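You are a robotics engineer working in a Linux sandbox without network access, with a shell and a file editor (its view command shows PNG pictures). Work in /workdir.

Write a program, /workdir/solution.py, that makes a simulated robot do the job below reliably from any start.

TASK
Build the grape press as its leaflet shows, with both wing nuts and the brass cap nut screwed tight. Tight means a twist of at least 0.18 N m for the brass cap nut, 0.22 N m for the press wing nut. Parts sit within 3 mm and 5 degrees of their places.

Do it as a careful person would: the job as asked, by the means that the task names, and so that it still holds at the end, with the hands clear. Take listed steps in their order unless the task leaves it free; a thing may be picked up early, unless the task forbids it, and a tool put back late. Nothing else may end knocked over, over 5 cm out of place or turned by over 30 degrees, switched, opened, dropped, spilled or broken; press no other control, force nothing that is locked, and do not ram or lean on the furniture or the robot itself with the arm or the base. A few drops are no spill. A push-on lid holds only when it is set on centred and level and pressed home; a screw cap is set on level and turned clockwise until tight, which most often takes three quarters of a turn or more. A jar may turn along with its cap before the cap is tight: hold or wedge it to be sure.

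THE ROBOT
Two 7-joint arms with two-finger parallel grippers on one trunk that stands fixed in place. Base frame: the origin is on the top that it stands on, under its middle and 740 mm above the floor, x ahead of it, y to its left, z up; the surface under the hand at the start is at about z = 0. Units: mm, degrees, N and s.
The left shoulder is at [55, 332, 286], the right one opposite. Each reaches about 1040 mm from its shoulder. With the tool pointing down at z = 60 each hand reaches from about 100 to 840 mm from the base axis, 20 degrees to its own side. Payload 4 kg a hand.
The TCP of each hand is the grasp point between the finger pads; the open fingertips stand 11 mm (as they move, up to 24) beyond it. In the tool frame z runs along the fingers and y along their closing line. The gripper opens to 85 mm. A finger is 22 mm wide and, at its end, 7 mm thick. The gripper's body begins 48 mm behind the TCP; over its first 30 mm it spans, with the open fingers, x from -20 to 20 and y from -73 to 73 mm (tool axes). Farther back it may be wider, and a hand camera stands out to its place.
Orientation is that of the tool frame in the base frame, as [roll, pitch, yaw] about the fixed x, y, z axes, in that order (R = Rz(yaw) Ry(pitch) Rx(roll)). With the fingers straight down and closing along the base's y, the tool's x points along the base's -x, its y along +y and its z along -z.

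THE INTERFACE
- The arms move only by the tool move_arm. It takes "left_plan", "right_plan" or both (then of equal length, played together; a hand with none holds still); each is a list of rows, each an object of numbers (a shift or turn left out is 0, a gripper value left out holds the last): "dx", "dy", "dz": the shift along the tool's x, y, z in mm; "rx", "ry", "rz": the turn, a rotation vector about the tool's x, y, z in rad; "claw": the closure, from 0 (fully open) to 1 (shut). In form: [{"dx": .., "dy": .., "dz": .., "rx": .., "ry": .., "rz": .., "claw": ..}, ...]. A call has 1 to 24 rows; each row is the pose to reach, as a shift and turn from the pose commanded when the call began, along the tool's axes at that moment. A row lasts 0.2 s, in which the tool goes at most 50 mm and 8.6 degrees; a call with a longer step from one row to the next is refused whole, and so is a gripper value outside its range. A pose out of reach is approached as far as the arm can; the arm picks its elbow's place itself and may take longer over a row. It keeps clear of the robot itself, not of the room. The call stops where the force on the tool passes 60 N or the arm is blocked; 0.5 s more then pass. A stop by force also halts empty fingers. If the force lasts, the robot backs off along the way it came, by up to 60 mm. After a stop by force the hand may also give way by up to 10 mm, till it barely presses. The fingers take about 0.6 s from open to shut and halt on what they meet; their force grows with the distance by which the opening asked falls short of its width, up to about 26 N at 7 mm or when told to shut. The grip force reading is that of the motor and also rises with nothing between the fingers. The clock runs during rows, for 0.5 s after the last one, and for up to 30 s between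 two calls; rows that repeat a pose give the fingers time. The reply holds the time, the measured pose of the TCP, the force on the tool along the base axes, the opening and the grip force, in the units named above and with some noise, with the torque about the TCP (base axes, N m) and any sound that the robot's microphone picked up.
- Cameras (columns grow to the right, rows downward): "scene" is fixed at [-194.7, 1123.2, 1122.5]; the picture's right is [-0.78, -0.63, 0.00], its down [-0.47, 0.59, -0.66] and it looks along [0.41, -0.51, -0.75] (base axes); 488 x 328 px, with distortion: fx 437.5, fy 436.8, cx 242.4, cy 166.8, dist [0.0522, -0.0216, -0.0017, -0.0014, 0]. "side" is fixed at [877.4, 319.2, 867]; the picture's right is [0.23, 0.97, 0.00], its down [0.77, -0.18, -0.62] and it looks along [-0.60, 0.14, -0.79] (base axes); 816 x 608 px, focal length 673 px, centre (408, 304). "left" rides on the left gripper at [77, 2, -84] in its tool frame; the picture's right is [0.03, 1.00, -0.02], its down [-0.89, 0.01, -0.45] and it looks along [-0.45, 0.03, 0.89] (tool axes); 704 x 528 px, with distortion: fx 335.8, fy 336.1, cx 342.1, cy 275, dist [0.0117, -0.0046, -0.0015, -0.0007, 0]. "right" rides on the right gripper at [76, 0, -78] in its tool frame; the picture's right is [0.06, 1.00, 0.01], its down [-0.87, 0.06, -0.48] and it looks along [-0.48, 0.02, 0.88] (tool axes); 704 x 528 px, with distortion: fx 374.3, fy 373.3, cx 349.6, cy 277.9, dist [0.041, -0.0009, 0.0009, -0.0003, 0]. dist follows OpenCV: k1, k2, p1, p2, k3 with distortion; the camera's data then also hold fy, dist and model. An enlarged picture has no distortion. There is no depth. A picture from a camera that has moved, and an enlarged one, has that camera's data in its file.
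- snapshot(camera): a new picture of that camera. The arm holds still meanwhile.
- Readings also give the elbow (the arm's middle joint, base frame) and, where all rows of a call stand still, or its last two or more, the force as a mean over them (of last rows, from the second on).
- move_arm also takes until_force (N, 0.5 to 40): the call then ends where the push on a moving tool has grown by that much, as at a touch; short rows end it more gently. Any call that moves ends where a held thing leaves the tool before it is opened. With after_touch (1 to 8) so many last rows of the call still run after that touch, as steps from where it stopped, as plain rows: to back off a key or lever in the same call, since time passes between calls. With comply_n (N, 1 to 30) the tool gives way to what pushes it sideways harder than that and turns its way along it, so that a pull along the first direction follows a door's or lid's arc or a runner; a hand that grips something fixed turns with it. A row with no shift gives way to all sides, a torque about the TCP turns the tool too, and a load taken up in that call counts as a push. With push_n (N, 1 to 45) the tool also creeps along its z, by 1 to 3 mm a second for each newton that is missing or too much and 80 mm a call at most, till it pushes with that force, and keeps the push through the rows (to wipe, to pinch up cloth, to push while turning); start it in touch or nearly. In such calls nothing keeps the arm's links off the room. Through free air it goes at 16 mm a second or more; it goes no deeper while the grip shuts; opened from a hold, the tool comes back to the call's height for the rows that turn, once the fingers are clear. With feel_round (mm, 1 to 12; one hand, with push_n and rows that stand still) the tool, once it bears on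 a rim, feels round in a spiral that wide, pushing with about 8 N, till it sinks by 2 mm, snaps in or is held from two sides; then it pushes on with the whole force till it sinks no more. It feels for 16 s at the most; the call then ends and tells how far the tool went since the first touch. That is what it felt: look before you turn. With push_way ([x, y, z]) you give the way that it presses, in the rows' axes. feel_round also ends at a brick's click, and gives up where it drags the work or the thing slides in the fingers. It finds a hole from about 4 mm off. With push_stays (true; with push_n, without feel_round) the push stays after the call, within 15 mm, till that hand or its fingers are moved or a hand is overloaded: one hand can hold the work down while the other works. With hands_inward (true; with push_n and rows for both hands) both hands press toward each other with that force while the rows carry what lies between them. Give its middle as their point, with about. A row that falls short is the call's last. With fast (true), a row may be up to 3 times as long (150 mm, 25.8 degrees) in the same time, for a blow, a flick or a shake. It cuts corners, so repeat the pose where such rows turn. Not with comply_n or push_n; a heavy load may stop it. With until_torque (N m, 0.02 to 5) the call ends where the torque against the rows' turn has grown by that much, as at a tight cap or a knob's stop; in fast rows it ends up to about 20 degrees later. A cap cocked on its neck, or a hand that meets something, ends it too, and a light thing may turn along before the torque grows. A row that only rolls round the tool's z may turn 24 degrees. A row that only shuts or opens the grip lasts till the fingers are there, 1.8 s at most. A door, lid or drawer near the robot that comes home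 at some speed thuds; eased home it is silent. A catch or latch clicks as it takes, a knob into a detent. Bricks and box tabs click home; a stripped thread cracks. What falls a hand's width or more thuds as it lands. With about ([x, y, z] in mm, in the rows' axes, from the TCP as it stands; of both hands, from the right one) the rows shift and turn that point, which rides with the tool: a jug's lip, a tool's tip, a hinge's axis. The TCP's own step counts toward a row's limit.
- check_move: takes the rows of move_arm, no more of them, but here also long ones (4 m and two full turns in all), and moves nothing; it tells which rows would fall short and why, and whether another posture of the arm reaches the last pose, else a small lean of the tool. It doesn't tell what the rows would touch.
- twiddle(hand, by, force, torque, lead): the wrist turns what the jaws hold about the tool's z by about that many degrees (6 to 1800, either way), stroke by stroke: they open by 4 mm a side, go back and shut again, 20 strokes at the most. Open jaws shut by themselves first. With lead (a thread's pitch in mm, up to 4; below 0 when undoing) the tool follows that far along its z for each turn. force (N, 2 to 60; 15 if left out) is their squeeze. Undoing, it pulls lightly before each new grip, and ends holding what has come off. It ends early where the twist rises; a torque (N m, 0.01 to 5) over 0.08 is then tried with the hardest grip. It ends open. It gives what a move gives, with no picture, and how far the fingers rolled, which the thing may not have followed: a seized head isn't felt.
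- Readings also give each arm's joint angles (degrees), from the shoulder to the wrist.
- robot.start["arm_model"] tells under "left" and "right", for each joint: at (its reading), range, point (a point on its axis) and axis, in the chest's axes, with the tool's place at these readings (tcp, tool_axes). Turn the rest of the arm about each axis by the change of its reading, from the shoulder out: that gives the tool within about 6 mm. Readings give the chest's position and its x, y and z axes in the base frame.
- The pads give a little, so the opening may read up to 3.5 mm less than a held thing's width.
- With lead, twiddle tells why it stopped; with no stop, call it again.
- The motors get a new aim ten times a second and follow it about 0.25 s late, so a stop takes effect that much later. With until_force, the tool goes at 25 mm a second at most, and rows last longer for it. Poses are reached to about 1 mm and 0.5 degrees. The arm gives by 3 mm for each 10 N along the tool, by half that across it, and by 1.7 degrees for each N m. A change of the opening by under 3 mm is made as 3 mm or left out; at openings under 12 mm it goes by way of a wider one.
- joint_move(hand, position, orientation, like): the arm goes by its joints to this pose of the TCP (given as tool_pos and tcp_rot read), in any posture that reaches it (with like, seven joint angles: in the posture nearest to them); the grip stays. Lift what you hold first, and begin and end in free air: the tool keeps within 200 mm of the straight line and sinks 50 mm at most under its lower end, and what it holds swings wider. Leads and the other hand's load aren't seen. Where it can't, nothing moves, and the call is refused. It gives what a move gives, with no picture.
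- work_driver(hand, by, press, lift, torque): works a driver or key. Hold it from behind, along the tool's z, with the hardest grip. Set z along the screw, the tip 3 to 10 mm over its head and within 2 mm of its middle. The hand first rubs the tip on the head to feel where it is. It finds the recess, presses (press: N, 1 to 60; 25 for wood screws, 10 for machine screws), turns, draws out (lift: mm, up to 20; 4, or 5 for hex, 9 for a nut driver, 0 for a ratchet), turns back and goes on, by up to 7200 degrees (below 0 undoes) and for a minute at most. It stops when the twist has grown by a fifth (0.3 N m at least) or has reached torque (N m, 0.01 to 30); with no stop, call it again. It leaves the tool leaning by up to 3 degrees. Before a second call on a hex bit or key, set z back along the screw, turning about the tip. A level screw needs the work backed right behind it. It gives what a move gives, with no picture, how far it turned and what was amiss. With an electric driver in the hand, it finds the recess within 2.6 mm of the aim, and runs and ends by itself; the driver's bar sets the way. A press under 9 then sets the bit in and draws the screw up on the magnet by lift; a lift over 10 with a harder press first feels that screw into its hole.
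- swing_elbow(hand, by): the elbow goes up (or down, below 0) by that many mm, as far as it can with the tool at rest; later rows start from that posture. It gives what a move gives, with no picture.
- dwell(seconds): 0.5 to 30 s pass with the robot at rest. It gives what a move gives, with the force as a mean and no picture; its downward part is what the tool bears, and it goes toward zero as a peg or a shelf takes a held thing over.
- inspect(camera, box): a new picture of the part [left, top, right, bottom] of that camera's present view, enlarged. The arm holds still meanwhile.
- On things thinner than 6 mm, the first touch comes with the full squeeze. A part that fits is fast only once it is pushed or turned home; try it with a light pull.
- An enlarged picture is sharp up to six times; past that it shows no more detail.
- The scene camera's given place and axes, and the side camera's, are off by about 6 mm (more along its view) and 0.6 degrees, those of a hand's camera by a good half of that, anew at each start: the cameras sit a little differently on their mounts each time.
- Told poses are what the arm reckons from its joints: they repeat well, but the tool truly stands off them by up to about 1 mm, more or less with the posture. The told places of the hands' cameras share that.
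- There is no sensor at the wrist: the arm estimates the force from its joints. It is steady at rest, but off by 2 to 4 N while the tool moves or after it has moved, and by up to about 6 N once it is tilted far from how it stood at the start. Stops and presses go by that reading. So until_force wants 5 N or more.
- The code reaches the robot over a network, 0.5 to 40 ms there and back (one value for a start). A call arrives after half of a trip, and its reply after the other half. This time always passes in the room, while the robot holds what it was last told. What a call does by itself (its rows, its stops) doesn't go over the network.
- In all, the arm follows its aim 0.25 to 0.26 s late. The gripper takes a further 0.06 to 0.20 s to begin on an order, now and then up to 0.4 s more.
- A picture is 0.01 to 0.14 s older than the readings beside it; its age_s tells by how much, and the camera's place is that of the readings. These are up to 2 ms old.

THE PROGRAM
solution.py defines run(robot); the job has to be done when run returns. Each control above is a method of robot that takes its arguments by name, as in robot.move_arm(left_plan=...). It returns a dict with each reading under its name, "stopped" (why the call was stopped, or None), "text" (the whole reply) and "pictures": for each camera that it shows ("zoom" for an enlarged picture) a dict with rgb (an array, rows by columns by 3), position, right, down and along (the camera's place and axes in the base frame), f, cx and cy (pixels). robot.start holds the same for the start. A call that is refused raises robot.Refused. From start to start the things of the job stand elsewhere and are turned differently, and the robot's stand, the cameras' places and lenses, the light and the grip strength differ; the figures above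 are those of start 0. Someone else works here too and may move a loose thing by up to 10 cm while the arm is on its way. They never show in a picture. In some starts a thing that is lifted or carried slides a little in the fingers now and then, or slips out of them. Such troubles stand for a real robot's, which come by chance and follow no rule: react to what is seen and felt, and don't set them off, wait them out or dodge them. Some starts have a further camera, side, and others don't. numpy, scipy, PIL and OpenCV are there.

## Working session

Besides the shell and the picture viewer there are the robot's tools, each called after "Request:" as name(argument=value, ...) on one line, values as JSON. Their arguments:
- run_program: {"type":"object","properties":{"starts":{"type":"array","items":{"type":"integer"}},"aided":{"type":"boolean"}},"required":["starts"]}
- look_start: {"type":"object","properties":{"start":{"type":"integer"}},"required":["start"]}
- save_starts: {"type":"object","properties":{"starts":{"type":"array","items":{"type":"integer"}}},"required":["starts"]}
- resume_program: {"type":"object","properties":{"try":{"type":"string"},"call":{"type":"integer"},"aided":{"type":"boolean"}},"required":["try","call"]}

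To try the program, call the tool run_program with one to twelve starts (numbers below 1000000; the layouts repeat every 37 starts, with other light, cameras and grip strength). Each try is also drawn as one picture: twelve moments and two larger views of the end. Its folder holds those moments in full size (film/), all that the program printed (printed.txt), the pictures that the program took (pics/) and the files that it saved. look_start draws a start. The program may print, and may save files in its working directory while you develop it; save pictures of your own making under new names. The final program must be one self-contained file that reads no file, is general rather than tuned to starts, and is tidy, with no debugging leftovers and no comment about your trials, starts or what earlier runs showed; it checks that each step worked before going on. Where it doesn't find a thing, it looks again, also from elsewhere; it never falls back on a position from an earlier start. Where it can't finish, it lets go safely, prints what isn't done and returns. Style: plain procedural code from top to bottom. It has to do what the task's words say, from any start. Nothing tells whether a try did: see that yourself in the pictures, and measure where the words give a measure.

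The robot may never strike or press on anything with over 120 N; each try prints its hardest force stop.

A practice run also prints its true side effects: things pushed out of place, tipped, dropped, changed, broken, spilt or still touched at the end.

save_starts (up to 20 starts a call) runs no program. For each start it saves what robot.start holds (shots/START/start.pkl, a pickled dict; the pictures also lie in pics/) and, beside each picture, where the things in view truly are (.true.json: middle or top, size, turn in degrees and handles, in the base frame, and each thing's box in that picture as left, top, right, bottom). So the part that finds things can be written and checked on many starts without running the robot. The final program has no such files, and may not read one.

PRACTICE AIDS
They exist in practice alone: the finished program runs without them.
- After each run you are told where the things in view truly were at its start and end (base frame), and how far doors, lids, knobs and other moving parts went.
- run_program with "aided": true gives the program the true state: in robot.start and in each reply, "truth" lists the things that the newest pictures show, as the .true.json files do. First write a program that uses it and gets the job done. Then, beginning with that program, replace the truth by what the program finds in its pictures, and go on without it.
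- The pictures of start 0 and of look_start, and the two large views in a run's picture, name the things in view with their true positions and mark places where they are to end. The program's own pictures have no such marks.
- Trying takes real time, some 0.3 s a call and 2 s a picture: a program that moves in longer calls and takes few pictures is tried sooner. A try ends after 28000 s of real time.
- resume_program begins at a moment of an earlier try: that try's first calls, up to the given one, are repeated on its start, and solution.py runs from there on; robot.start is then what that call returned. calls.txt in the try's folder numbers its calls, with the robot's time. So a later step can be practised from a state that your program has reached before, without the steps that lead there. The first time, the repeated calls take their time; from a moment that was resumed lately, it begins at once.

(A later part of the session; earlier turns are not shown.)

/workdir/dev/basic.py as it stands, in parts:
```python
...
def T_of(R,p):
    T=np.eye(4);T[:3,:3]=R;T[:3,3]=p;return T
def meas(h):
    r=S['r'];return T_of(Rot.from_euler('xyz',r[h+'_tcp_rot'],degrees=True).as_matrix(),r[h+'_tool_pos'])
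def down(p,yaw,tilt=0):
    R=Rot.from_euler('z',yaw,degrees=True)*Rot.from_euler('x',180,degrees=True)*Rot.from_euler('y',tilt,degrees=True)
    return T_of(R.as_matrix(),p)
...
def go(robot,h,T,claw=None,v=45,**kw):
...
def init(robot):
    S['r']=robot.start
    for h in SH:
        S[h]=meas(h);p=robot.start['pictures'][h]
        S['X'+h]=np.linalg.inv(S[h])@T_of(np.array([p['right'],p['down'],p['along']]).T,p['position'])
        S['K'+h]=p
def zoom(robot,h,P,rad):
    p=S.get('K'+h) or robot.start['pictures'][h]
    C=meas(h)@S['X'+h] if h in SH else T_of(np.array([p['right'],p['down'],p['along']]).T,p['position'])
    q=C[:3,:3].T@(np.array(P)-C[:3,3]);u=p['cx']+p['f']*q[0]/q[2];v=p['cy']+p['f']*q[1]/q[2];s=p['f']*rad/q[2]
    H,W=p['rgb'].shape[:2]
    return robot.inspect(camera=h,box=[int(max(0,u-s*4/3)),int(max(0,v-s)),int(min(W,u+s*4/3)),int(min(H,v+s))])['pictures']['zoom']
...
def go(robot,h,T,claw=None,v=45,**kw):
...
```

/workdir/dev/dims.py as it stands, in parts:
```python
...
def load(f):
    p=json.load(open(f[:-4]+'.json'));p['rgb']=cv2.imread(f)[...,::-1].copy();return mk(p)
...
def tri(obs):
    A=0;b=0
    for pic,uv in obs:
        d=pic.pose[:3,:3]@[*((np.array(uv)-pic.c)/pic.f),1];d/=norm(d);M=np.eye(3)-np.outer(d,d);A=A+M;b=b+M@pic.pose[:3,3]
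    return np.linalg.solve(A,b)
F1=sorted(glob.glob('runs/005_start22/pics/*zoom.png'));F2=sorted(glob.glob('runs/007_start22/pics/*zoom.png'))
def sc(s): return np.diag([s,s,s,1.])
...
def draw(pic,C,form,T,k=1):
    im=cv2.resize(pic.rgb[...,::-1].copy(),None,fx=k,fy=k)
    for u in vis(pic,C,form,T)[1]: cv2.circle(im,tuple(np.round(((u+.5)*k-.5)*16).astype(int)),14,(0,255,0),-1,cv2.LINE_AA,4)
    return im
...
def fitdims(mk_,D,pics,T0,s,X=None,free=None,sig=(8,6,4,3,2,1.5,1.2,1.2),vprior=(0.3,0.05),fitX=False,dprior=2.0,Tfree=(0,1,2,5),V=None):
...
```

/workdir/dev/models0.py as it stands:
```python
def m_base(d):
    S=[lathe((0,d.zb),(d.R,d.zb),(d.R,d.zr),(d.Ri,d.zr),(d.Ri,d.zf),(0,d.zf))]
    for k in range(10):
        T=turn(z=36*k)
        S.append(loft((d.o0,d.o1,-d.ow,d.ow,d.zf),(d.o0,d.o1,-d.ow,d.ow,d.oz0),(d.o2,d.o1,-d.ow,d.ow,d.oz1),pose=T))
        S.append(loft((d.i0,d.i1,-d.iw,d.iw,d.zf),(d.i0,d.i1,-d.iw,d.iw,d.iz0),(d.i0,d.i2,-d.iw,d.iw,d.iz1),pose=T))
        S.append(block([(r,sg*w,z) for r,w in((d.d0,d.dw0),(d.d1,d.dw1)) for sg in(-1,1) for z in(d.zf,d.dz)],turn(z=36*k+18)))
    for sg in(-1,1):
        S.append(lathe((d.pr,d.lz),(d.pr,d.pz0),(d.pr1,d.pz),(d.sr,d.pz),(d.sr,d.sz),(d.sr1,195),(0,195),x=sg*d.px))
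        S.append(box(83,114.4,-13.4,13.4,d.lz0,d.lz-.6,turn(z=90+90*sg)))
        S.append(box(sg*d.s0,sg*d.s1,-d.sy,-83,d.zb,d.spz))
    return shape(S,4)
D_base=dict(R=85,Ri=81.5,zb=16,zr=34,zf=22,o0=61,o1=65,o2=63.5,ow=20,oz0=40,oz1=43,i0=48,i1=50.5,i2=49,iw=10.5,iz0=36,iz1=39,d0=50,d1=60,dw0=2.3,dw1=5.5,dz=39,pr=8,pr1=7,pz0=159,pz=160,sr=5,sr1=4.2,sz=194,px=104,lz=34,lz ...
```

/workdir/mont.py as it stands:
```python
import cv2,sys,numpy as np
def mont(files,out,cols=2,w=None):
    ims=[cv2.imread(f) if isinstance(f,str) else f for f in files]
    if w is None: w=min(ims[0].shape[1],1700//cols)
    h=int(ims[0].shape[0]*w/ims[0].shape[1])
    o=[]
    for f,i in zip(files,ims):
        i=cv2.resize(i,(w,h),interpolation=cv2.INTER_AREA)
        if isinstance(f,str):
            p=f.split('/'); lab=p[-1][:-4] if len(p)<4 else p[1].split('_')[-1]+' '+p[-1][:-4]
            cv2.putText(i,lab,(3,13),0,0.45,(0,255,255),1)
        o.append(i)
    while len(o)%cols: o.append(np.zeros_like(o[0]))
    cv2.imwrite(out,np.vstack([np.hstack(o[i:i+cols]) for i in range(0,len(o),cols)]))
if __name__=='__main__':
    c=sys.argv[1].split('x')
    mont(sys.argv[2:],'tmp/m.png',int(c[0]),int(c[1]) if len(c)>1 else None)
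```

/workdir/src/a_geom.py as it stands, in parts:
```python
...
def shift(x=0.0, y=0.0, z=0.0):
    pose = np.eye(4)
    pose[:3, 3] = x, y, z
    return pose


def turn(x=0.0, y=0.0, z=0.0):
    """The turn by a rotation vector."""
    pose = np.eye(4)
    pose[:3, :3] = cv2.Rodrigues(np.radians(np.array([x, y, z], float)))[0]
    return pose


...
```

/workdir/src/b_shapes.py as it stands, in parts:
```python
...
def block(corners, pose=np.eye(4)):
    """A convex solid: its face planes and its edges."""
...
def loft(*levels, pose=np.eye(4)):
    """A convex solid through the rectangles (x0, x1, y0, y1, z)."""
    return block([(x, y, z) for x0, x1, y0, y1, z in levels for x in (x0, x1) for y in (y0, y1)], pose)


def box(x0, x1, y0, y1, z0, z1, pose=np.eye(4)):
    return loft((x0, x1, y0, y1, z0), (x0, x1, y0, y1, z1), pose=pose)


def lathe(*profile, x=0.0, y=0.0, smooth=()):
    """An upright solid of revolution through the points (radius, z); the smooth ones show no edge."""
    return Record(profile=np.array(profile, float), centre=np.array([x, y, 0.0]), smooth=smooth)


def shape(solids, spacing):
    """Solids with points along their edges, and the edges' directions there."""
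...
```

View /workdir/tmp/m.png

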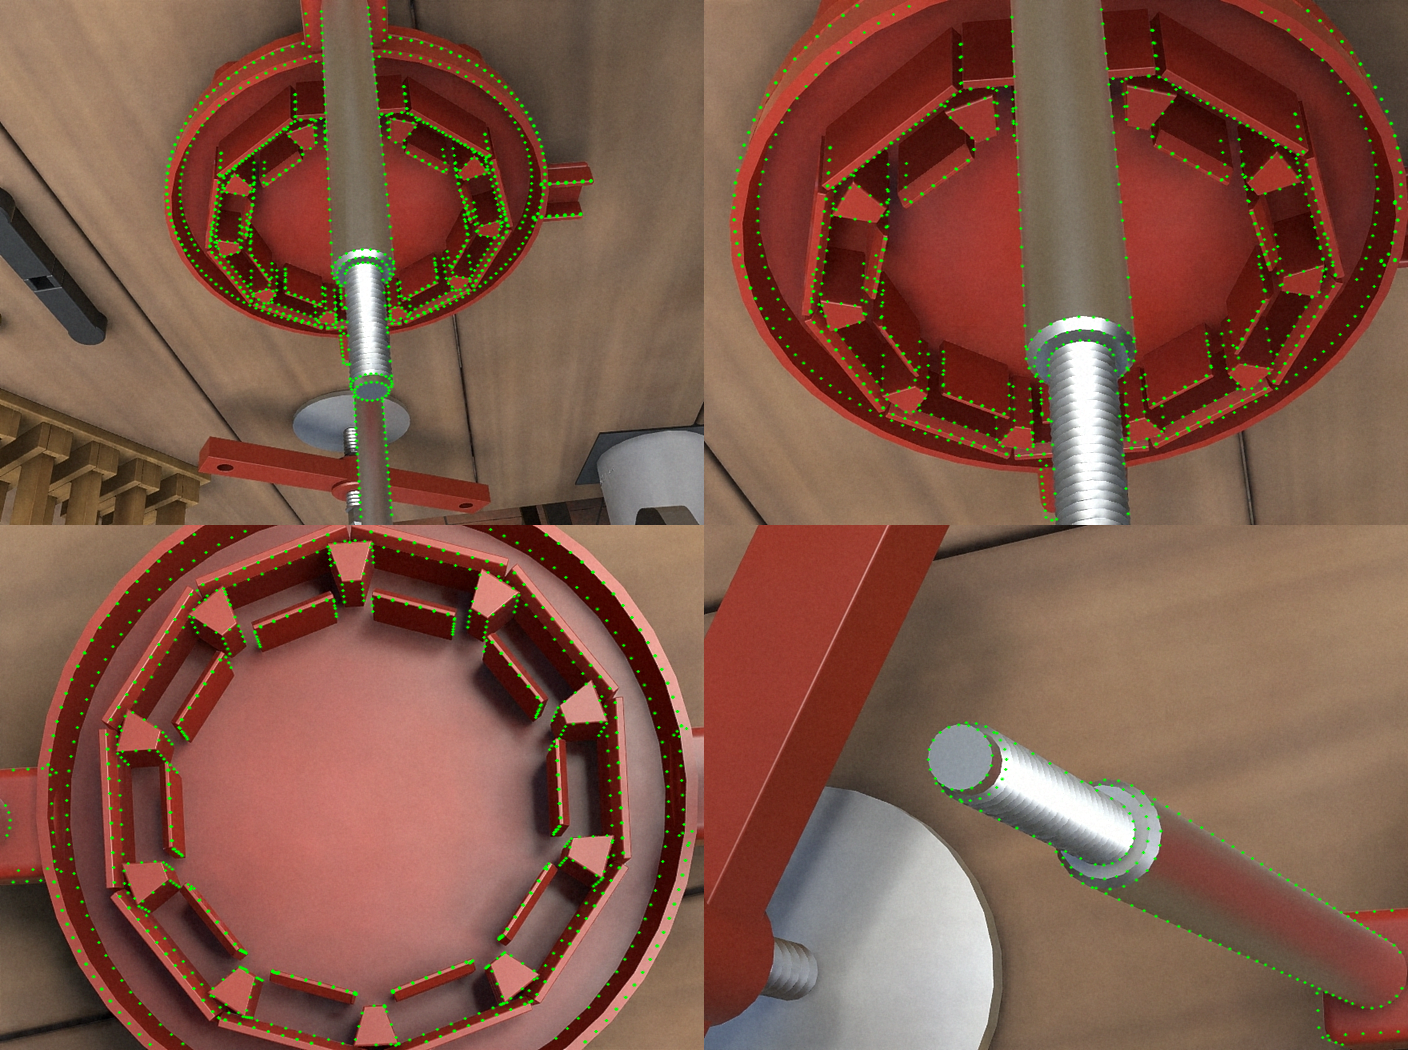

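```bash
cd /workdir; cat > dev/t1.py <<'E'
exec(open('dev/dims.py').read());exec(open('dev/models0.py').read())
pics=[load(f) for f in F1[:6]+F2[6:15]];s=.943
r=pickle.load(open('tmp/base.pkl','rb'))
D=dict(r.D,zf=30,zr=42,zb=24,R=87,Ri=83.5,o0=63.5,o1=67.5,o2=66,i0=49.7,i1=52.4,i2=50.4,iz0=45.5,iz1=49,s0=8,s1=10.7,spz=33,lz0=25,sy=108)
r=fitdims(m_base,D,pics,r.T,s,X=r.X,V=r.V,sig=(3,3,2,2,2,1.5,1.5,1.2,1.2),fitX=True,dprior=.5)
pickle.dump(r,open('tmp/base2.pkl','wb'))
f=m_base(Record(**r.D))
mont([draw(pics[i],r.C[i],f,r.T@sc(s)) for i in [7,10]],'tmp/m.png',2)
E
time python3 dev/t1.py
```

```text
score 0.766 rms 0.51
R=86.82,Ri=83.71,zb=27.39,zr=41.78,zf=29.86,o0=63.33,o1=67.30,o2=65.27,ow=20.54,oz0=46.56,oz1=49.68,i0=49.67,i1=52.54,i2=50.62,iw=10.94,iz0=46.42,iz1=49.57,d0=54.56,d1=64.61,dw0=2.56,dw1=5.71,dz=49.55,pr=7.93,pr1=6.81,pz0=158.72,pz=160.23,sr=4.81,sr1=3.99,sz=193.29,px=101.91,lz=41.68,lz0=24.83?,s0=9.38,s1=9.41,sy=107.83?,spz=34.77
pose [294.53 -11.22  -1.7 ] -91.68 X [-0.37 -2.12 -4.82 -0.44 -0.1  -0.31] V rms [0.29 0.37 0.28 0.05 0.04 0.02]
real	0m16.763s
user	0m18.511s
sys	0m0.220s
```

View /workdir/tmp/m.png

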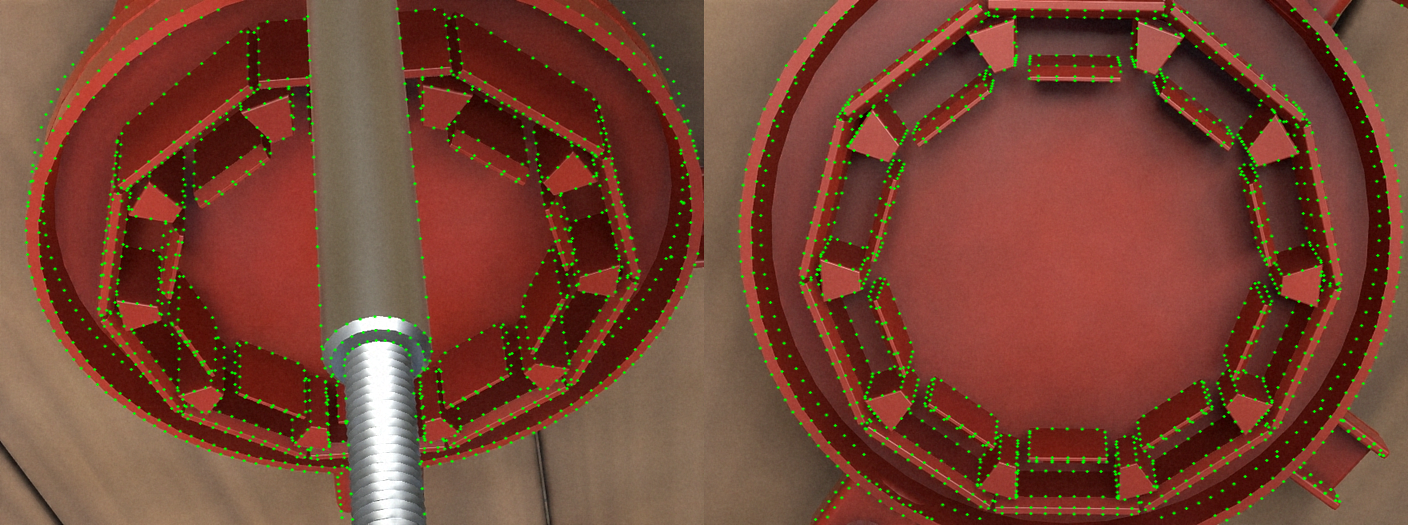

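```bash
cd /workdir; cat >> dev/models0.py <<'E'
def m_bar(d):
    S=[lathe((d.R,0),(d.R,d.t),(d.sr,d.t2),(d.sr,d.h0),(d.hr,d.h0),(d.hr,d.h1-1),(d.hr-1,d.h1),(d.sr,d.h1),(d.sr,d.sz),(0,d.sz)),
       box(-d.L,d.L,-d.w,d.w,d.z0,d.z1),
       loft((-d.q,d.q,-d.q,d.q,d.sz),(-d.q,d.q,-d.q,d.q,d.qz),(-d.q1,d.q1,-d.q1,d.q1,d.qz1)),
       lathe((d.tr,d.qz1),(d.tr,d.tz-1),(d.tr1,d.tz),(0,d.tz))]
    S+=[lathe((d.hole,d.z1+.1),(0,d.z1+.1),x=sg*d.px) for sg in(-1,1)]
    return shape(S,3)
D_bar=dict(R=47,t=4,sr=7,t2=10,h0=50,hr=16,h1=68,sz=80,L=118,w=12,z0=52,z1=66,q=4.3,qz=88,q1=2.6,qz1=91,tr=2.8,tr1=2,tz=101,hole=5.5,px=102)
def m_hoop(d):
    S=[lathe((d.R0,0),(d.R1,d.h),(d.Ri,d.h),(d.Ri,d.h-d.t),(d.R1-3,d.h-d.t),(d.R0-1,0))]
    S+=[box(-d.w,d.w,sg*d.y0,sg*d.y1,d.h,d.H) for sg in(-1,1)]
    return shape(S,3)
D_hoop=dict(R0=69.5,R1=68,Ri=53,h=16,t=2,w=13,y0=58,y1=63,H=33)
def m_disc(d): return shape([lathe((d.R,0),(d.R,d.t),(d.k,d.t),(d.k,d.h0),(d.k1,d.h),(0,d.h))],3)
D_disc=dict(R=47,t=3,k=7,h0=22.5,k1=6,h=24)
def m_handle(d):
    S=[box(sg*d.q,sg*d.c,-d.w,d.w,0,d.h) for sg in(-1,1)]+[box(-d.q,d.q,sg*d.qy,sg*d.w,0,d.h) for sg in(-1,1)]
    S+=[lathe((d.r,0),(d.r,d.h-1),(d.r-1,d.h-.1),(0,d.h-.1),x=sg*d.cx) for sg in(-1,1)]
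    return shape(S,2)
D_handle=dict(q=5,qy=5,c=44,w=9,h=14,r=11,cx=50)
def m_washer(d): return shape([lathe((d.r,0),(d.R,0),(d.R,d.h),(d.r1,d.h),(d.r,d.h1),(d.r,0),smooth=(5,))],1.5)
D_washer=dict(r=5.5,R=12.5,h=8,r1=6.2,h1=7.2)
def m_wing(d):
    S=[lathe((d.r,0),(d.R0,0),(d.R,d.h),(d.r1,d.h),(d.r,d.h1),(d.r,0),smooth=(5,))]
    S+=[block([(sg*x,y,z) for x,z in((d.x0,d.z0),(d.x1,d.z1),(d.x2,d.z2),(d.x3,d.H),(d.x4,d.H),(d.x0,d.z5)) for y in(-d.t,d.t)]) for sg in(-1,1)]
    return shape(S,1.5)
D_wing=dict(r=5.2,R=10.5,R0=10.5,h=12,r1=6,h1=11.2,x0=8,z0=2,x1=16,z1=4,x2=23,z2=17,x3=21,x4=15,H=25,z5=12,t=2)
def m_cap(d): return shape([lathe((d.R,0),(d.R,d.h),(d.R*.8,d.h+.45*d.H),(d.R*.45,d.h+.85*d.H),(0,d.h+d.H),smooth=(2,3))],1.5)
D_cap=dict(R=12,h=12,H=6)
def stave_solid(d,pose=np.eye(4)): return loft((-d.w,d.w,-d.t,d.t,0),(-d.w,d.w,-d.t,d.t,d.z),(-d.w1,d.w1,-d.t1,d.t1,d.H),pose=pose)
def m_rack(d):
    S=[box(-d.A,d.A,-d.B,d.B,0,d.h)]
    for k in range(-2,3):
        T=shift(y=k*d.py)
        S+=[box(-d.a,d.a,sg*d.b0,sg*d.b1,d.h,d.h1,T) for sg in(-1,1)]
        S+=[box(x0,x1,-d.b0,d.b0,d.h,d.h1,T) for x0,x1 in((-d.a,-d.e),(-d.m,d.m),(d.e,d.a))]
        S+=[stave_solid(d,T@shift(sg*d.px,0,10)) for sg in(-1,1)]
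    return shape(S,4)
D_rack=dict(A=62,B=104,h=10,py=42,a=56,b0=5.7,b1=11.5,h1=34,e=48,m=18,px=33,w=14,t=5,z=95,w1=12,t1=2,H=100)
E
cat > dev/t2.py <<'E'
exec(open('dev/dims.py').read());exec(open('dev/models0.py').read())
s=.9415;XL=pickle.load(open('tmp/base2.pkl','rb')).X;z=-1.5;ims=[]
def do(name,files,T,X,show,fitX=False,pre=(12,8,6,4,3),Tfree=(0,1,5)):
    print(name);m=globals()['m_'+name];D=globals()['D_'+name];pics=[load(f) for f in files]
    r=fitdims(m,D,pics,T,s,X=X,free=[],sig=pre,fitX=fitX,Tfree=Tfree)
    r=fitdims(m,D,pics,r.T,s,X=r.X,V=r.V,sig=(6,5,4,4,3,3,2,2,1.5,1.5),fitX=fitX,dprior=.7,Tfree=Tfree)
    f=m(Record(**r.D));ims.extend(draw(pics[i],r.C[i],f,r.T@sc(s)) for i in show);return r
do('bar',F1[6:10]+F2[:6],shift(314.5,228,z)@turn(z=-31.5),XL,[6,5])
do('rack',F1[10:15]+F2[15:21],shift(542,251,z)@turn(z=34.5),XL,[1,8])
do('cap',[F2[21],F2[23],F2[25]],shift(518,67,z),XL,[1],pre=(25,18,12,8,6,4))
r=do('disc',F1[23:27],shift(295,-253,z),np.zeros(6),[1],fitX=True,pre=(20,15,12,8,6,4,3))
r=do('hoop',F1[19:23],shift(453,-216,z)@turn(z=180),r.X,[1],fitX=True);XR=r.X
do('handle',F1[15:19],shift(462,36,z)@turn(z=96),XR,[1])
do('washer',F2[30:32],shift(200,-140,z),XR,[0],pre=(25,18,12,8,6,4))
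p=[load(f) for f in F2[27:30]]
A=tri([(p[0],np.array([166,170])*704/560),(p[1],np.array([128,268])*704/560)]);B=tri([(p[0],np.array([400,125])*704/560),(p[1],np.array([355,200])*704/560)])
do('wing',F2[27:30],shift(*((A+B)/2)[:2],z)@turn(z=np.degrees(np.arctan2(*(A-B)[1::-1]))),XR,[0,1,2],pre=(25,18,12,8,6,4))
mont(ims,'tmp/m.png',3,560)
E
time python3 dev/t2.py | grep -v ^score
```

```text
bar
pose [313.93 227.06  -1.5 ] -30.74 X [-0.37 -2.12 -4.82 -0.44 -0.1  -0.31] V rms [0.36 0.76 0.19 0.1  0.05 0.01]
R=47.07,t=4.90?,sr=7.92,t2=13.89?,h0=41.19?,hr=17.90,h1=64.23,sz=78.36,L=118.12,w=12.88,z0=44.42,z1=60.13,q=4.53,qz=89.45?,q1=2.57,qz1=91.81?,tr=2.81,tr1=2.02,tz=100.41,hole=5.85,px=102.29
pose [314.33 227.85  -1.5 ] -30.74 X [-0.37 -2.12 -4.82 -0.44 -0.1  -0.31] V rms [0.19 0.11 0.13 0.02 0.03 0.01]
rack
pose [542.48 251.36  -1.5 ] 34.46 X [-0.37 -2.12 -4.82 -0.44 -0.1  -0.31] V rms [0.07 0.14 0.18 0.03 0.03 0.02]
A=59.58,B=104.79,h=9.36?,py=42.03,a=54.73,b0=6.07,b1=12.56,h1=31.30,e=48.76,m=17.29,px=33.00,w=13.87,t=4.97,z=95.68,w1=11.51,t1=2.59,H=99.85
pose [542.36 251.28  -1.5 ] 34.46 X [-0.37 -2.12 -4.82 -0.44 -0.1  -0.31] V rms [0.08 0.15 0.16 0.02 0.01 0.02]
cap
pose [519.12  72.09  -1.5 ] -0.02 X [-0.37 -2.12 -4.82 -0.44 -0.1  -0.31] V rms [0.02 0.04 0.01 0.   0.   0.  ]
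R=12.96,h=12.98,H=6.00?
pose [518.45  71.14  -1.5 ] -0.02 X [-0.37 -2.12 -4.82 -0.44 -0.1  -0.31] V rms [0.1  0.09 0.04 0.01 0.01 0.  ]
disc
pose [ 295.51 -253.26   -1.5 ] -0.01 X [ 1.58 -2.14  4.26  0.09  0.26  0.2 ] V rms [0.16 0.18 0.12 0.03 0.02 0.  ]
R=49.16?,t=0.28?,k=7.22,h0=20.96?,k1=6.13,h=22.54?
pose [ 295.41 -253.16   -1.5 ] -0.01 X [ 1.63 -0.76 -5.73  0.1   0.24  0.26] V rms [0.23 0.38 0.28 0.06 0.03 0.01]
hoop
pose [ 452.92 -215.72   -1.5 ] 179.46 X [2.11 0.4  3.68 0.57 0.2  0.16] V rms [0.11 0.11 0.1  0.01 0.02 0.  ]
R0=70.37,R1=69.05,Ri=53.54,h=15.11?,t=0.02,w=12.82,y0=59.92,y1=62.77,H=33.44?
pose [ 452.86 -215.86   -1.5 ] 179.53 X [2.15 0.37 0.59 0.47 0.19 0.17] V rms [0.12 0.12 0.2  0.02 0.02 0.01]
handle
pose [462.02  36.35  -1.5 ] 95.4 X [2.15 0.37 0.59 0.47 0.19 0.17] V rms [0.17 0.18 0.05 0.03 0.02 0.01]
q=5.56,qy=5.43,c=45.38,w=8.71,h=14.62?,r=10.95,cx=50.79
pose [462.07  36.27  -1.5 ] 95.38 X [2.15 0.37 0.59 0.47 0.19 0.17] V rms [0.21 0.18 0.11 0.03 0.03 0.01]
washer
pose [ 201.6  -139.25   -1.5 ] -0.06 X [2.15 0.37 0.59 0.47 0.19 0.17] V rms [0.01 0.11 0.03 0.01 0.   0.  ]
r=6.25,R=12.79,h=8.06,r1=6.28,h1=8.14
pose [ 201.66 -139.31   -1.5 ] -0.06 X [2.15 0.37 0.59 0.47 0.19 0.17] V rms [0.01 0.13 0.06 0.02 0.   0.  ]
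wing
pose [ 528.3  -310.58   -1.5 ] 111.73 X [2.15 0.37 0.59 0.47 0.19 0.17] V rms [0.34 0.2  0.05 0.03 0.04 0.01]
r=5.55,R=11.18,R0=11.15,h=10.97,r1=6.23,h1=9.76,x0=6.18,z0=1.96?,x1=14.30?,z1=4.91?,x2=21.67?,z2=17.46?,x3=19.93,x4=15.01,H=24.85?,z5=11.07?,t=1.24
pose [ 528.17 -310.75   -1.5 ] 111.08 X [2.15 0.37 0.59 0.47 0.19 0.17] V rms [0.4  0.05 0.04 0.01 0.05 0.01]
real	0m19.175s
user	0m25.950s
sys	0m0.232s
```

View /workdir/tmp/m.png

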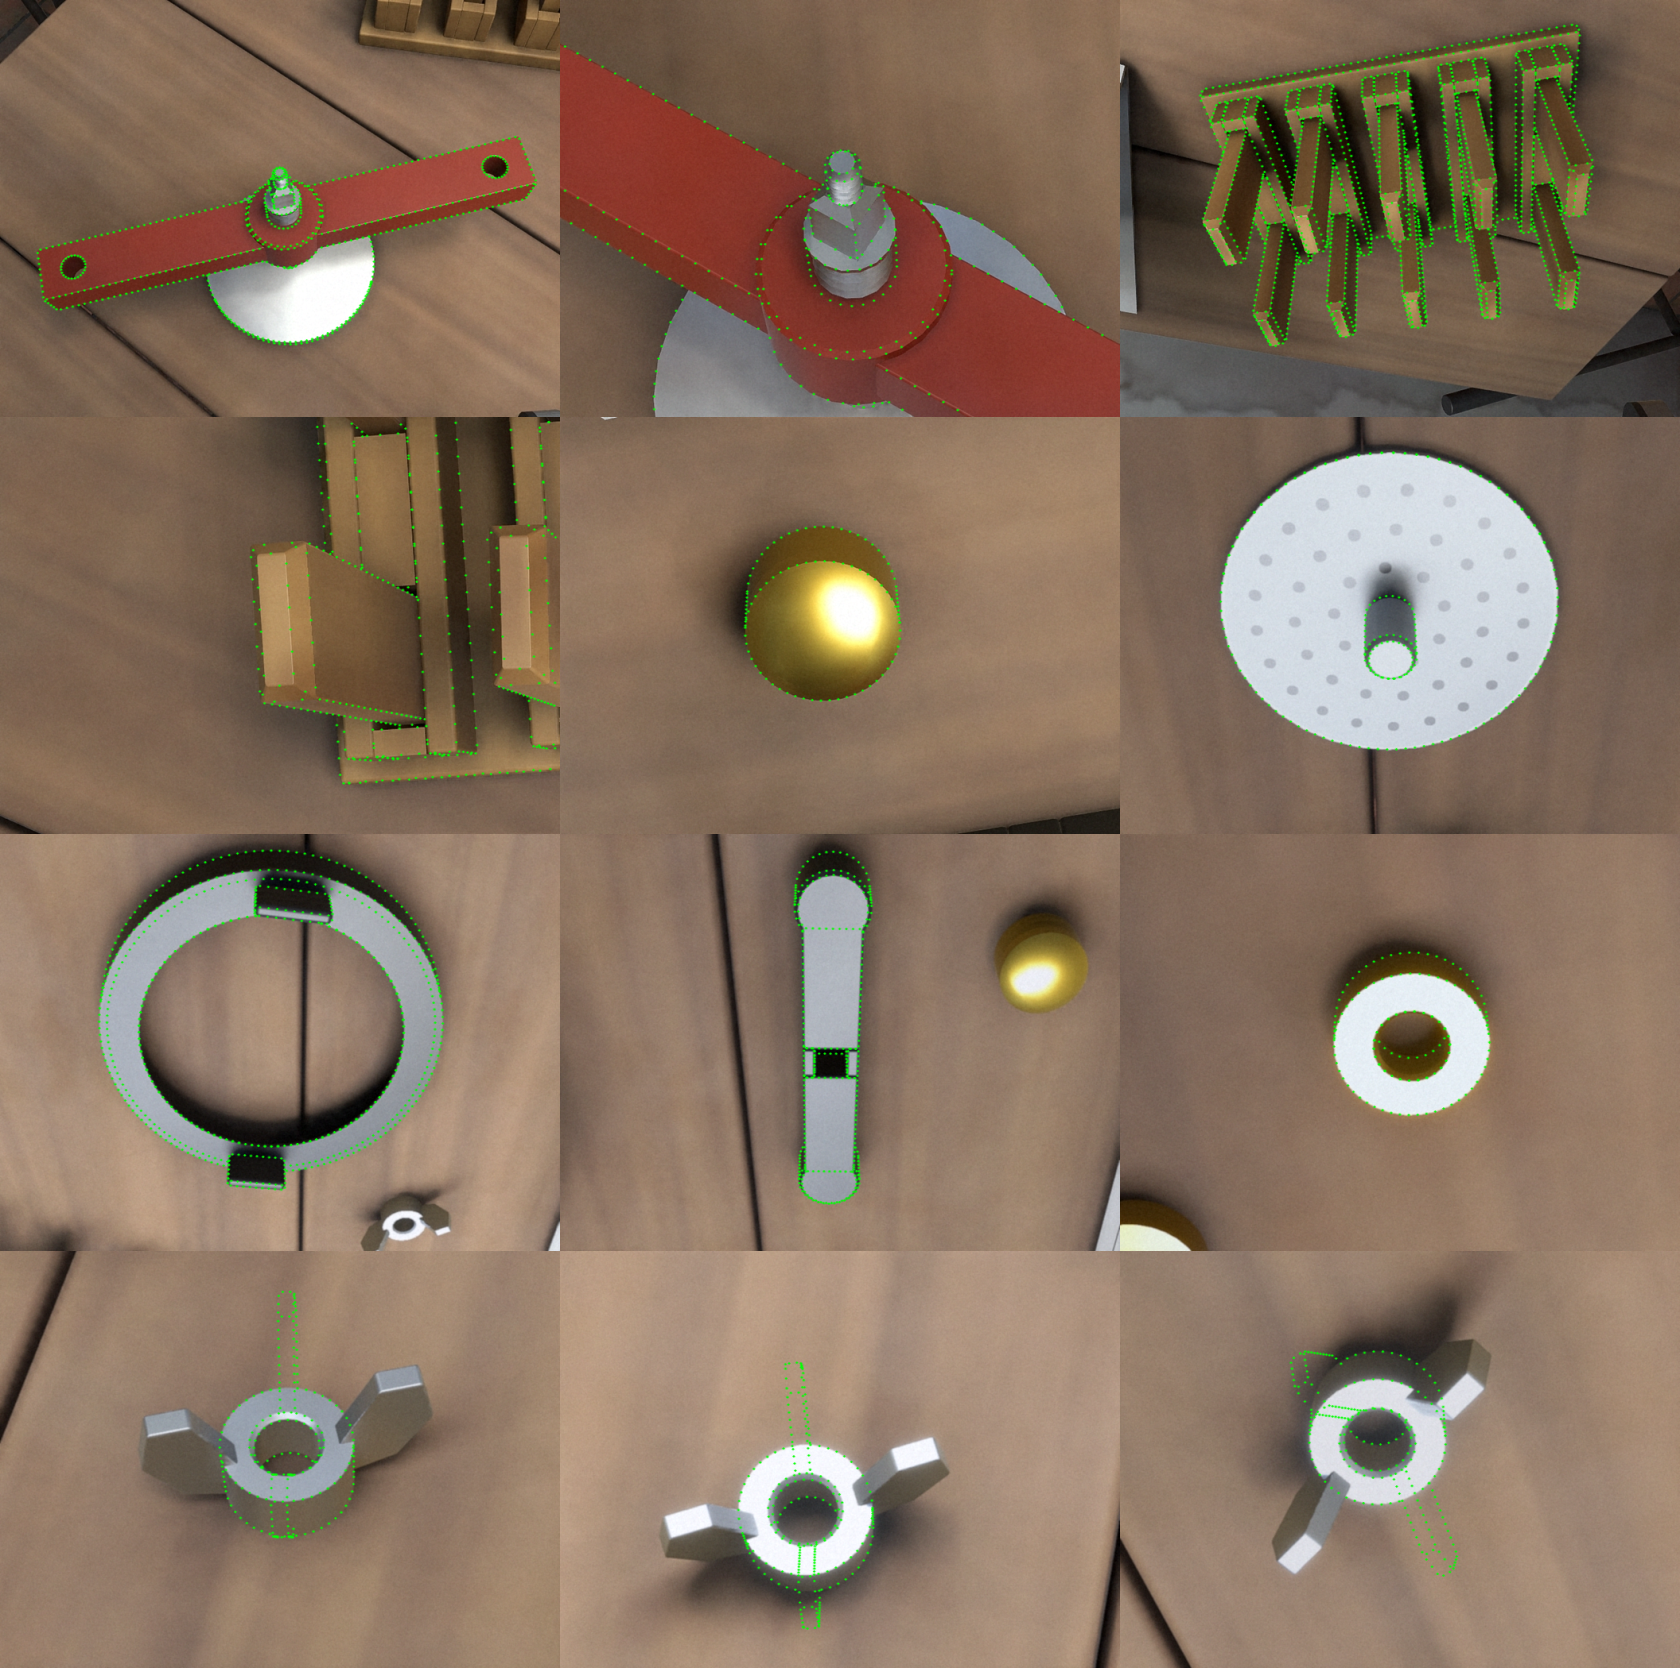

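```bash
cd /workdir; sed -n 1,7p dev/t2.py > dev/t3.py; cat >> dev/t3.py <<'E'
XR=np.array([1.9,-.7,4.0,.35,.22,.18])
D_bar.update(R=47,t=5,sr=8,t2=14,h0=41,hr=18,h1=66,sz=78.5,w=13,z0=44.4,z1=60.1,q=4.5,qz=89.4,qz1=92,tz=100.5,hole=5.85)
do('bar',F1[6:10]+F2[:6],shift(314.5,228,z)@turn(z=-30.7),XL,[5])
do('disc',F1[23:27],shift(295,-253,z),XR,[])
D_hoop.update(y0=57.5,y1=62.5,t=3)
do('hoop',F1[19:23],shift(453,-216,z)@turn(z=180),XR,[3])
do('handle',F1[15:19],shift(462,36,z)@turn(z=96),XR,[])
do('handle',[F2[22],F2[24],F2[26]],shift(462,36,z)@turn(z=96),XL,[1])
do('washer',F2[30:32],shift(200,-140,z),XR,[],pre=(25,18,12,8,6,4))
D_wing.update(R=11,R0=11,h=11,h1=10,r=5.3,r1=6.2,x0=7.5,z5=11,x2=23,z2=18,x3=21,x4=15,H=24)
do('wing',F2[27:30],shift(528.2,-310.7,z)@turn(z=40),XR,[0,1,2],pre=(25,25,18,18,12,12,8,6,4))
mont(ims,'tmp/m.png',3,560)
E
time python3 dev/t3.py | grep -v ^score | grep -v ^pose
```

```text
bar
R=47.11,t=4.55?,sr=7.93,t2=14.23?,h0=40.80?,hr=17.92,h1=63.93,sz=78.08,L=118.24,w=12.90,z0=44.09,z1=59.82,q=4.53,qz=89.15?,q1=2.63,qz1=91.56?,tr=2.46,tr1=2.02,tz=100.17,hole=5.85,px=102.39
disc
R=47.06,t=3.87,k=6.92,h0=23.77?,k1=5.86,h=25.30?
hoop
R0=69.44,R1=68.18,Ri=52.87,h=15.18?,t=0.02,w=12.66,y0=59.14,y1=61.98,H=33.30?
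handle
q=5.50,qy=5.36,c=44.98,w=8.58,h=14.66?,r=10.82,cx=50.15
handle
q=5.33,qy=5.47,c=44.58,w=8.55,h=13.97,r=10.78,cx=49.98
washer
r=6.15,R=12.61,h=8.03,r1=6.19,h1=8.10
wing
r=5.47,R=11.04,R0=11.04,h=10.77,r1=6.15,h1=9.57,x0=8.55,z0=1.83?,x1=18.12?,z1=4.59?,x2=24.11,z2=13.98?,x3=21.97,x4=15.19,H=22.64,z5=10.52?,t=1.91
real	0m7.550s
user	0m12.548s
sys	0m0.103s
```

View /workdir/tmp/m.png

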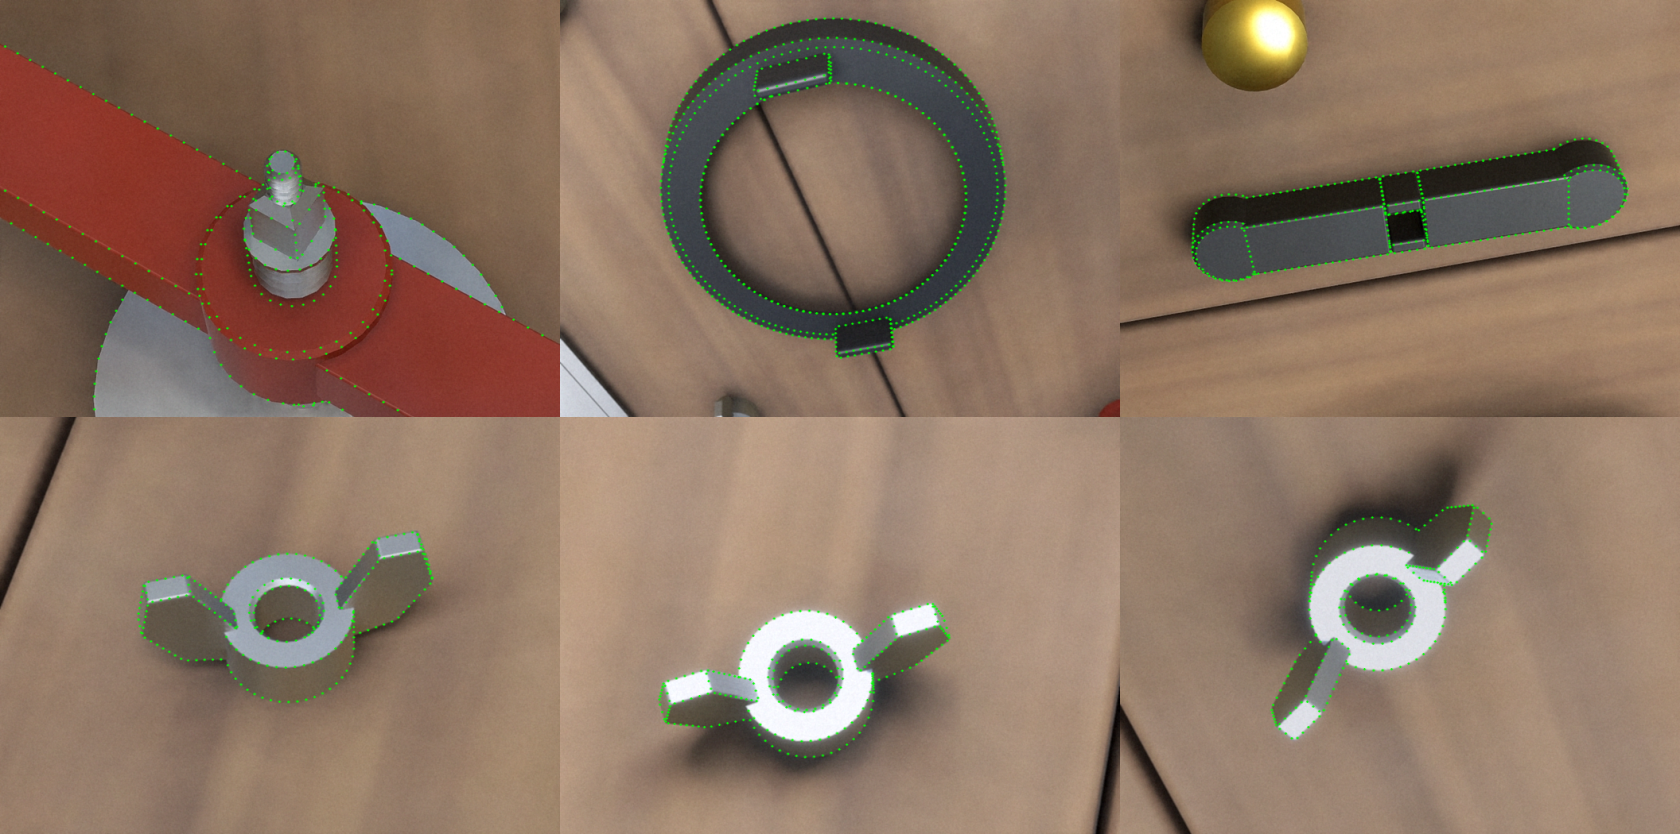

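```bash
cd /workdir
cat dev/basic.py > solution.py; cat >> solution.py <<'E'
def run(robot):
    init(robot)
    out=[]
    go(robot,'left',down([300,600,350],90))
    c=robot.start['pictures']['side']['position'];P=np.array([330,-200,300.]);d=c-P;d/=np.linalg.norm(d)
    z=np.array([0,0,-1.]);z-=d*(d@z);z/=np.linalg.norm(z)
    for x,claws in [(d,[0,0.68,0.88]),(np.cross(z,d),[0.88])]:
        T=T_of(np.array([x,np.cross(z,x),z]).T,P+70*z)
        for claw in claws:
            go(robot,'right',T,claw=claw);go(robot,'right',T,claw=claw)
            out.append(dict(pic=zoom(robot,'side',P-30*z,140),T=meas('right'),w=S['r']['right_grip_width'],own=robot.snapshot(camera='right')['pictures']['right']))
    pickle.dump(out,open('grip.pkl','wb'))
    T=down([520,-260,100],0)
    go(robot,'right',T)
    for c in np.linspace(0,1,11): print('claw',c,end=' ');go(robot,'right',S['right'],claw=c)
    for d in [0.3,0.3,0.3,-0.3,-0.3,1,1,-1,-1,0,0,5,-5]:
        T=T.copy();T[0,3]+=d;print(d,end=' ');go(robot,'right',T)
    for v,F in [(5,6),(2,6),(1,5)]:
        go(robot,'right',down([520,-260,25],0))
        r=go(robot,'right',down([520,-260,5],0),v=v,until_force=F);print('touch',r['right_tool_pos'])
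        r=robot.dwell(seconds=0.5);print('dwell',r['right_tool_pos'],r['right_force'],r.get('right_mean force'))
        for k in [1,1,1,-1,-1,-1,-1,-1,-10]:
            r=robot.move_arm(right_plan=[dict(dz=k)]);print('  step',k,r['right_tool_pos'],r['right_force'])
        S['r']=r;S['right']=meas('right')
    print(robot.check_move(right_plan=[dict(dz=-100),dict(dz=-100,rz=2.0),dict(dz=-100,dx=-420)])['text'])
    print(robot.check_move(right_plan=[dict(dz=-100)])['text'])
    print(robot.check_move(right_plan=[dict(dz=-100,rz=1.5),dict(dz=-100,rz=3.0),dict(dz=-100,rz=-2.5)])['text'])
    r=robot.joint_move(hand='right',position=[400,-300,300],orientation=[180,0,90]);print(r['text'])
    print(' '*3000)
E
```

```text
(no output)
```

Request:
run_program(starts=[17], aided=true)

```text
start 17: the program ran to its end; ended at 92 s after 86 calls; force stops 0; side effects: none; picture: runs/008_start17/film.png
truly, at the start (base frame, mm): grape press base middle [294.0, -93.0, 84.0], turned -90.0 degrees; strainer disc middle [-2.0, -141.0, 2.0], turned 116.0 degrees; oak stave middle [525.0, 197.0, 48.0], turned -52.0 degrees; oak stave middle [494.0, 172.0, 48.0], turned -52.0 degrees; oak stave middle [462.0, 147.0, 48.0], turned -52.0 degrees; oak stave middle [431.0, 122.0, 48.0], turned -52.0 degrees; oak stave middle [399.0, 97.0, 48.0], turned 131.0 degrees; oak stave middle [486.0, 247.0, 48.0], turned -55.0 degrees; oak stave middle [455.0, 222.0, 48.0], turned -52.0 degrees; oak stave middle [423.0, 197.0, 48.0], turned -52.0 degrees; oak stave middle [391.0, 172.0, 48.0], turned -52.0 degrees; oak stave middle [360.0, 147.0, 48.0], turned -52.0 degrees; basket hoop middle [396.0, -340.0, 6.0], turned 177.0 degrees; press crossbar middle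 [154.0, 172.0, 39.0], turned -149.0 degrees; spindle handle middle [485.0, -137.0, -3.0], turned 104.0 degrees; thick washer middle [212.0, -334.0, -6.0], turned -157.0 degrees
truly, at the end (base frame, mm): grape press base middle [294.0, -93.0, 84.0], turned -90.0 degrees; strainer disc middle [-2.0, -141.0, 2.0], turned 116.0 degrees; oak stave middle [525.0, 197.0, 48.0], turned -52.0 degrees; oak stave middle [494.0, 172.0, 48.0], turned -52.0 degrees; oak stave middle [462.0, 147.0, 48.0], turned -52.0 degrees; oak stave middle [431.0, 122.0, 48.0], turned -52.0 degrees; oak stave middle [399.0, 97.0, 48.0], turned 131.0 degrees; oak stave middle [486.0, 247.0, 48.0], turned -55.0 degrees; oak stave middle [455.0, 222.0, 48.0], turned -52.0 degrees; oak stave middle [423.0, 197.0, 48.0], turned -52.0 degrees; oak stave middle [391.0, 172.0, 48.0], turned -52.0 degrees; oak stave middle [360.0, 147.0, 48.0], turned -52.0 degrees; basket hoop middle [396.0, -340.0, 6.0], turned 177.0 degrees; press crossbar middle [154.0, 172.0, 39.0], turned -149.0 degrees; spindle handle middle [485.0, -137.0, -3.0], turned 104.0 degrees; thick washer middle [212.0, -334.0, -6.0], turned -157.0 degrees
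```

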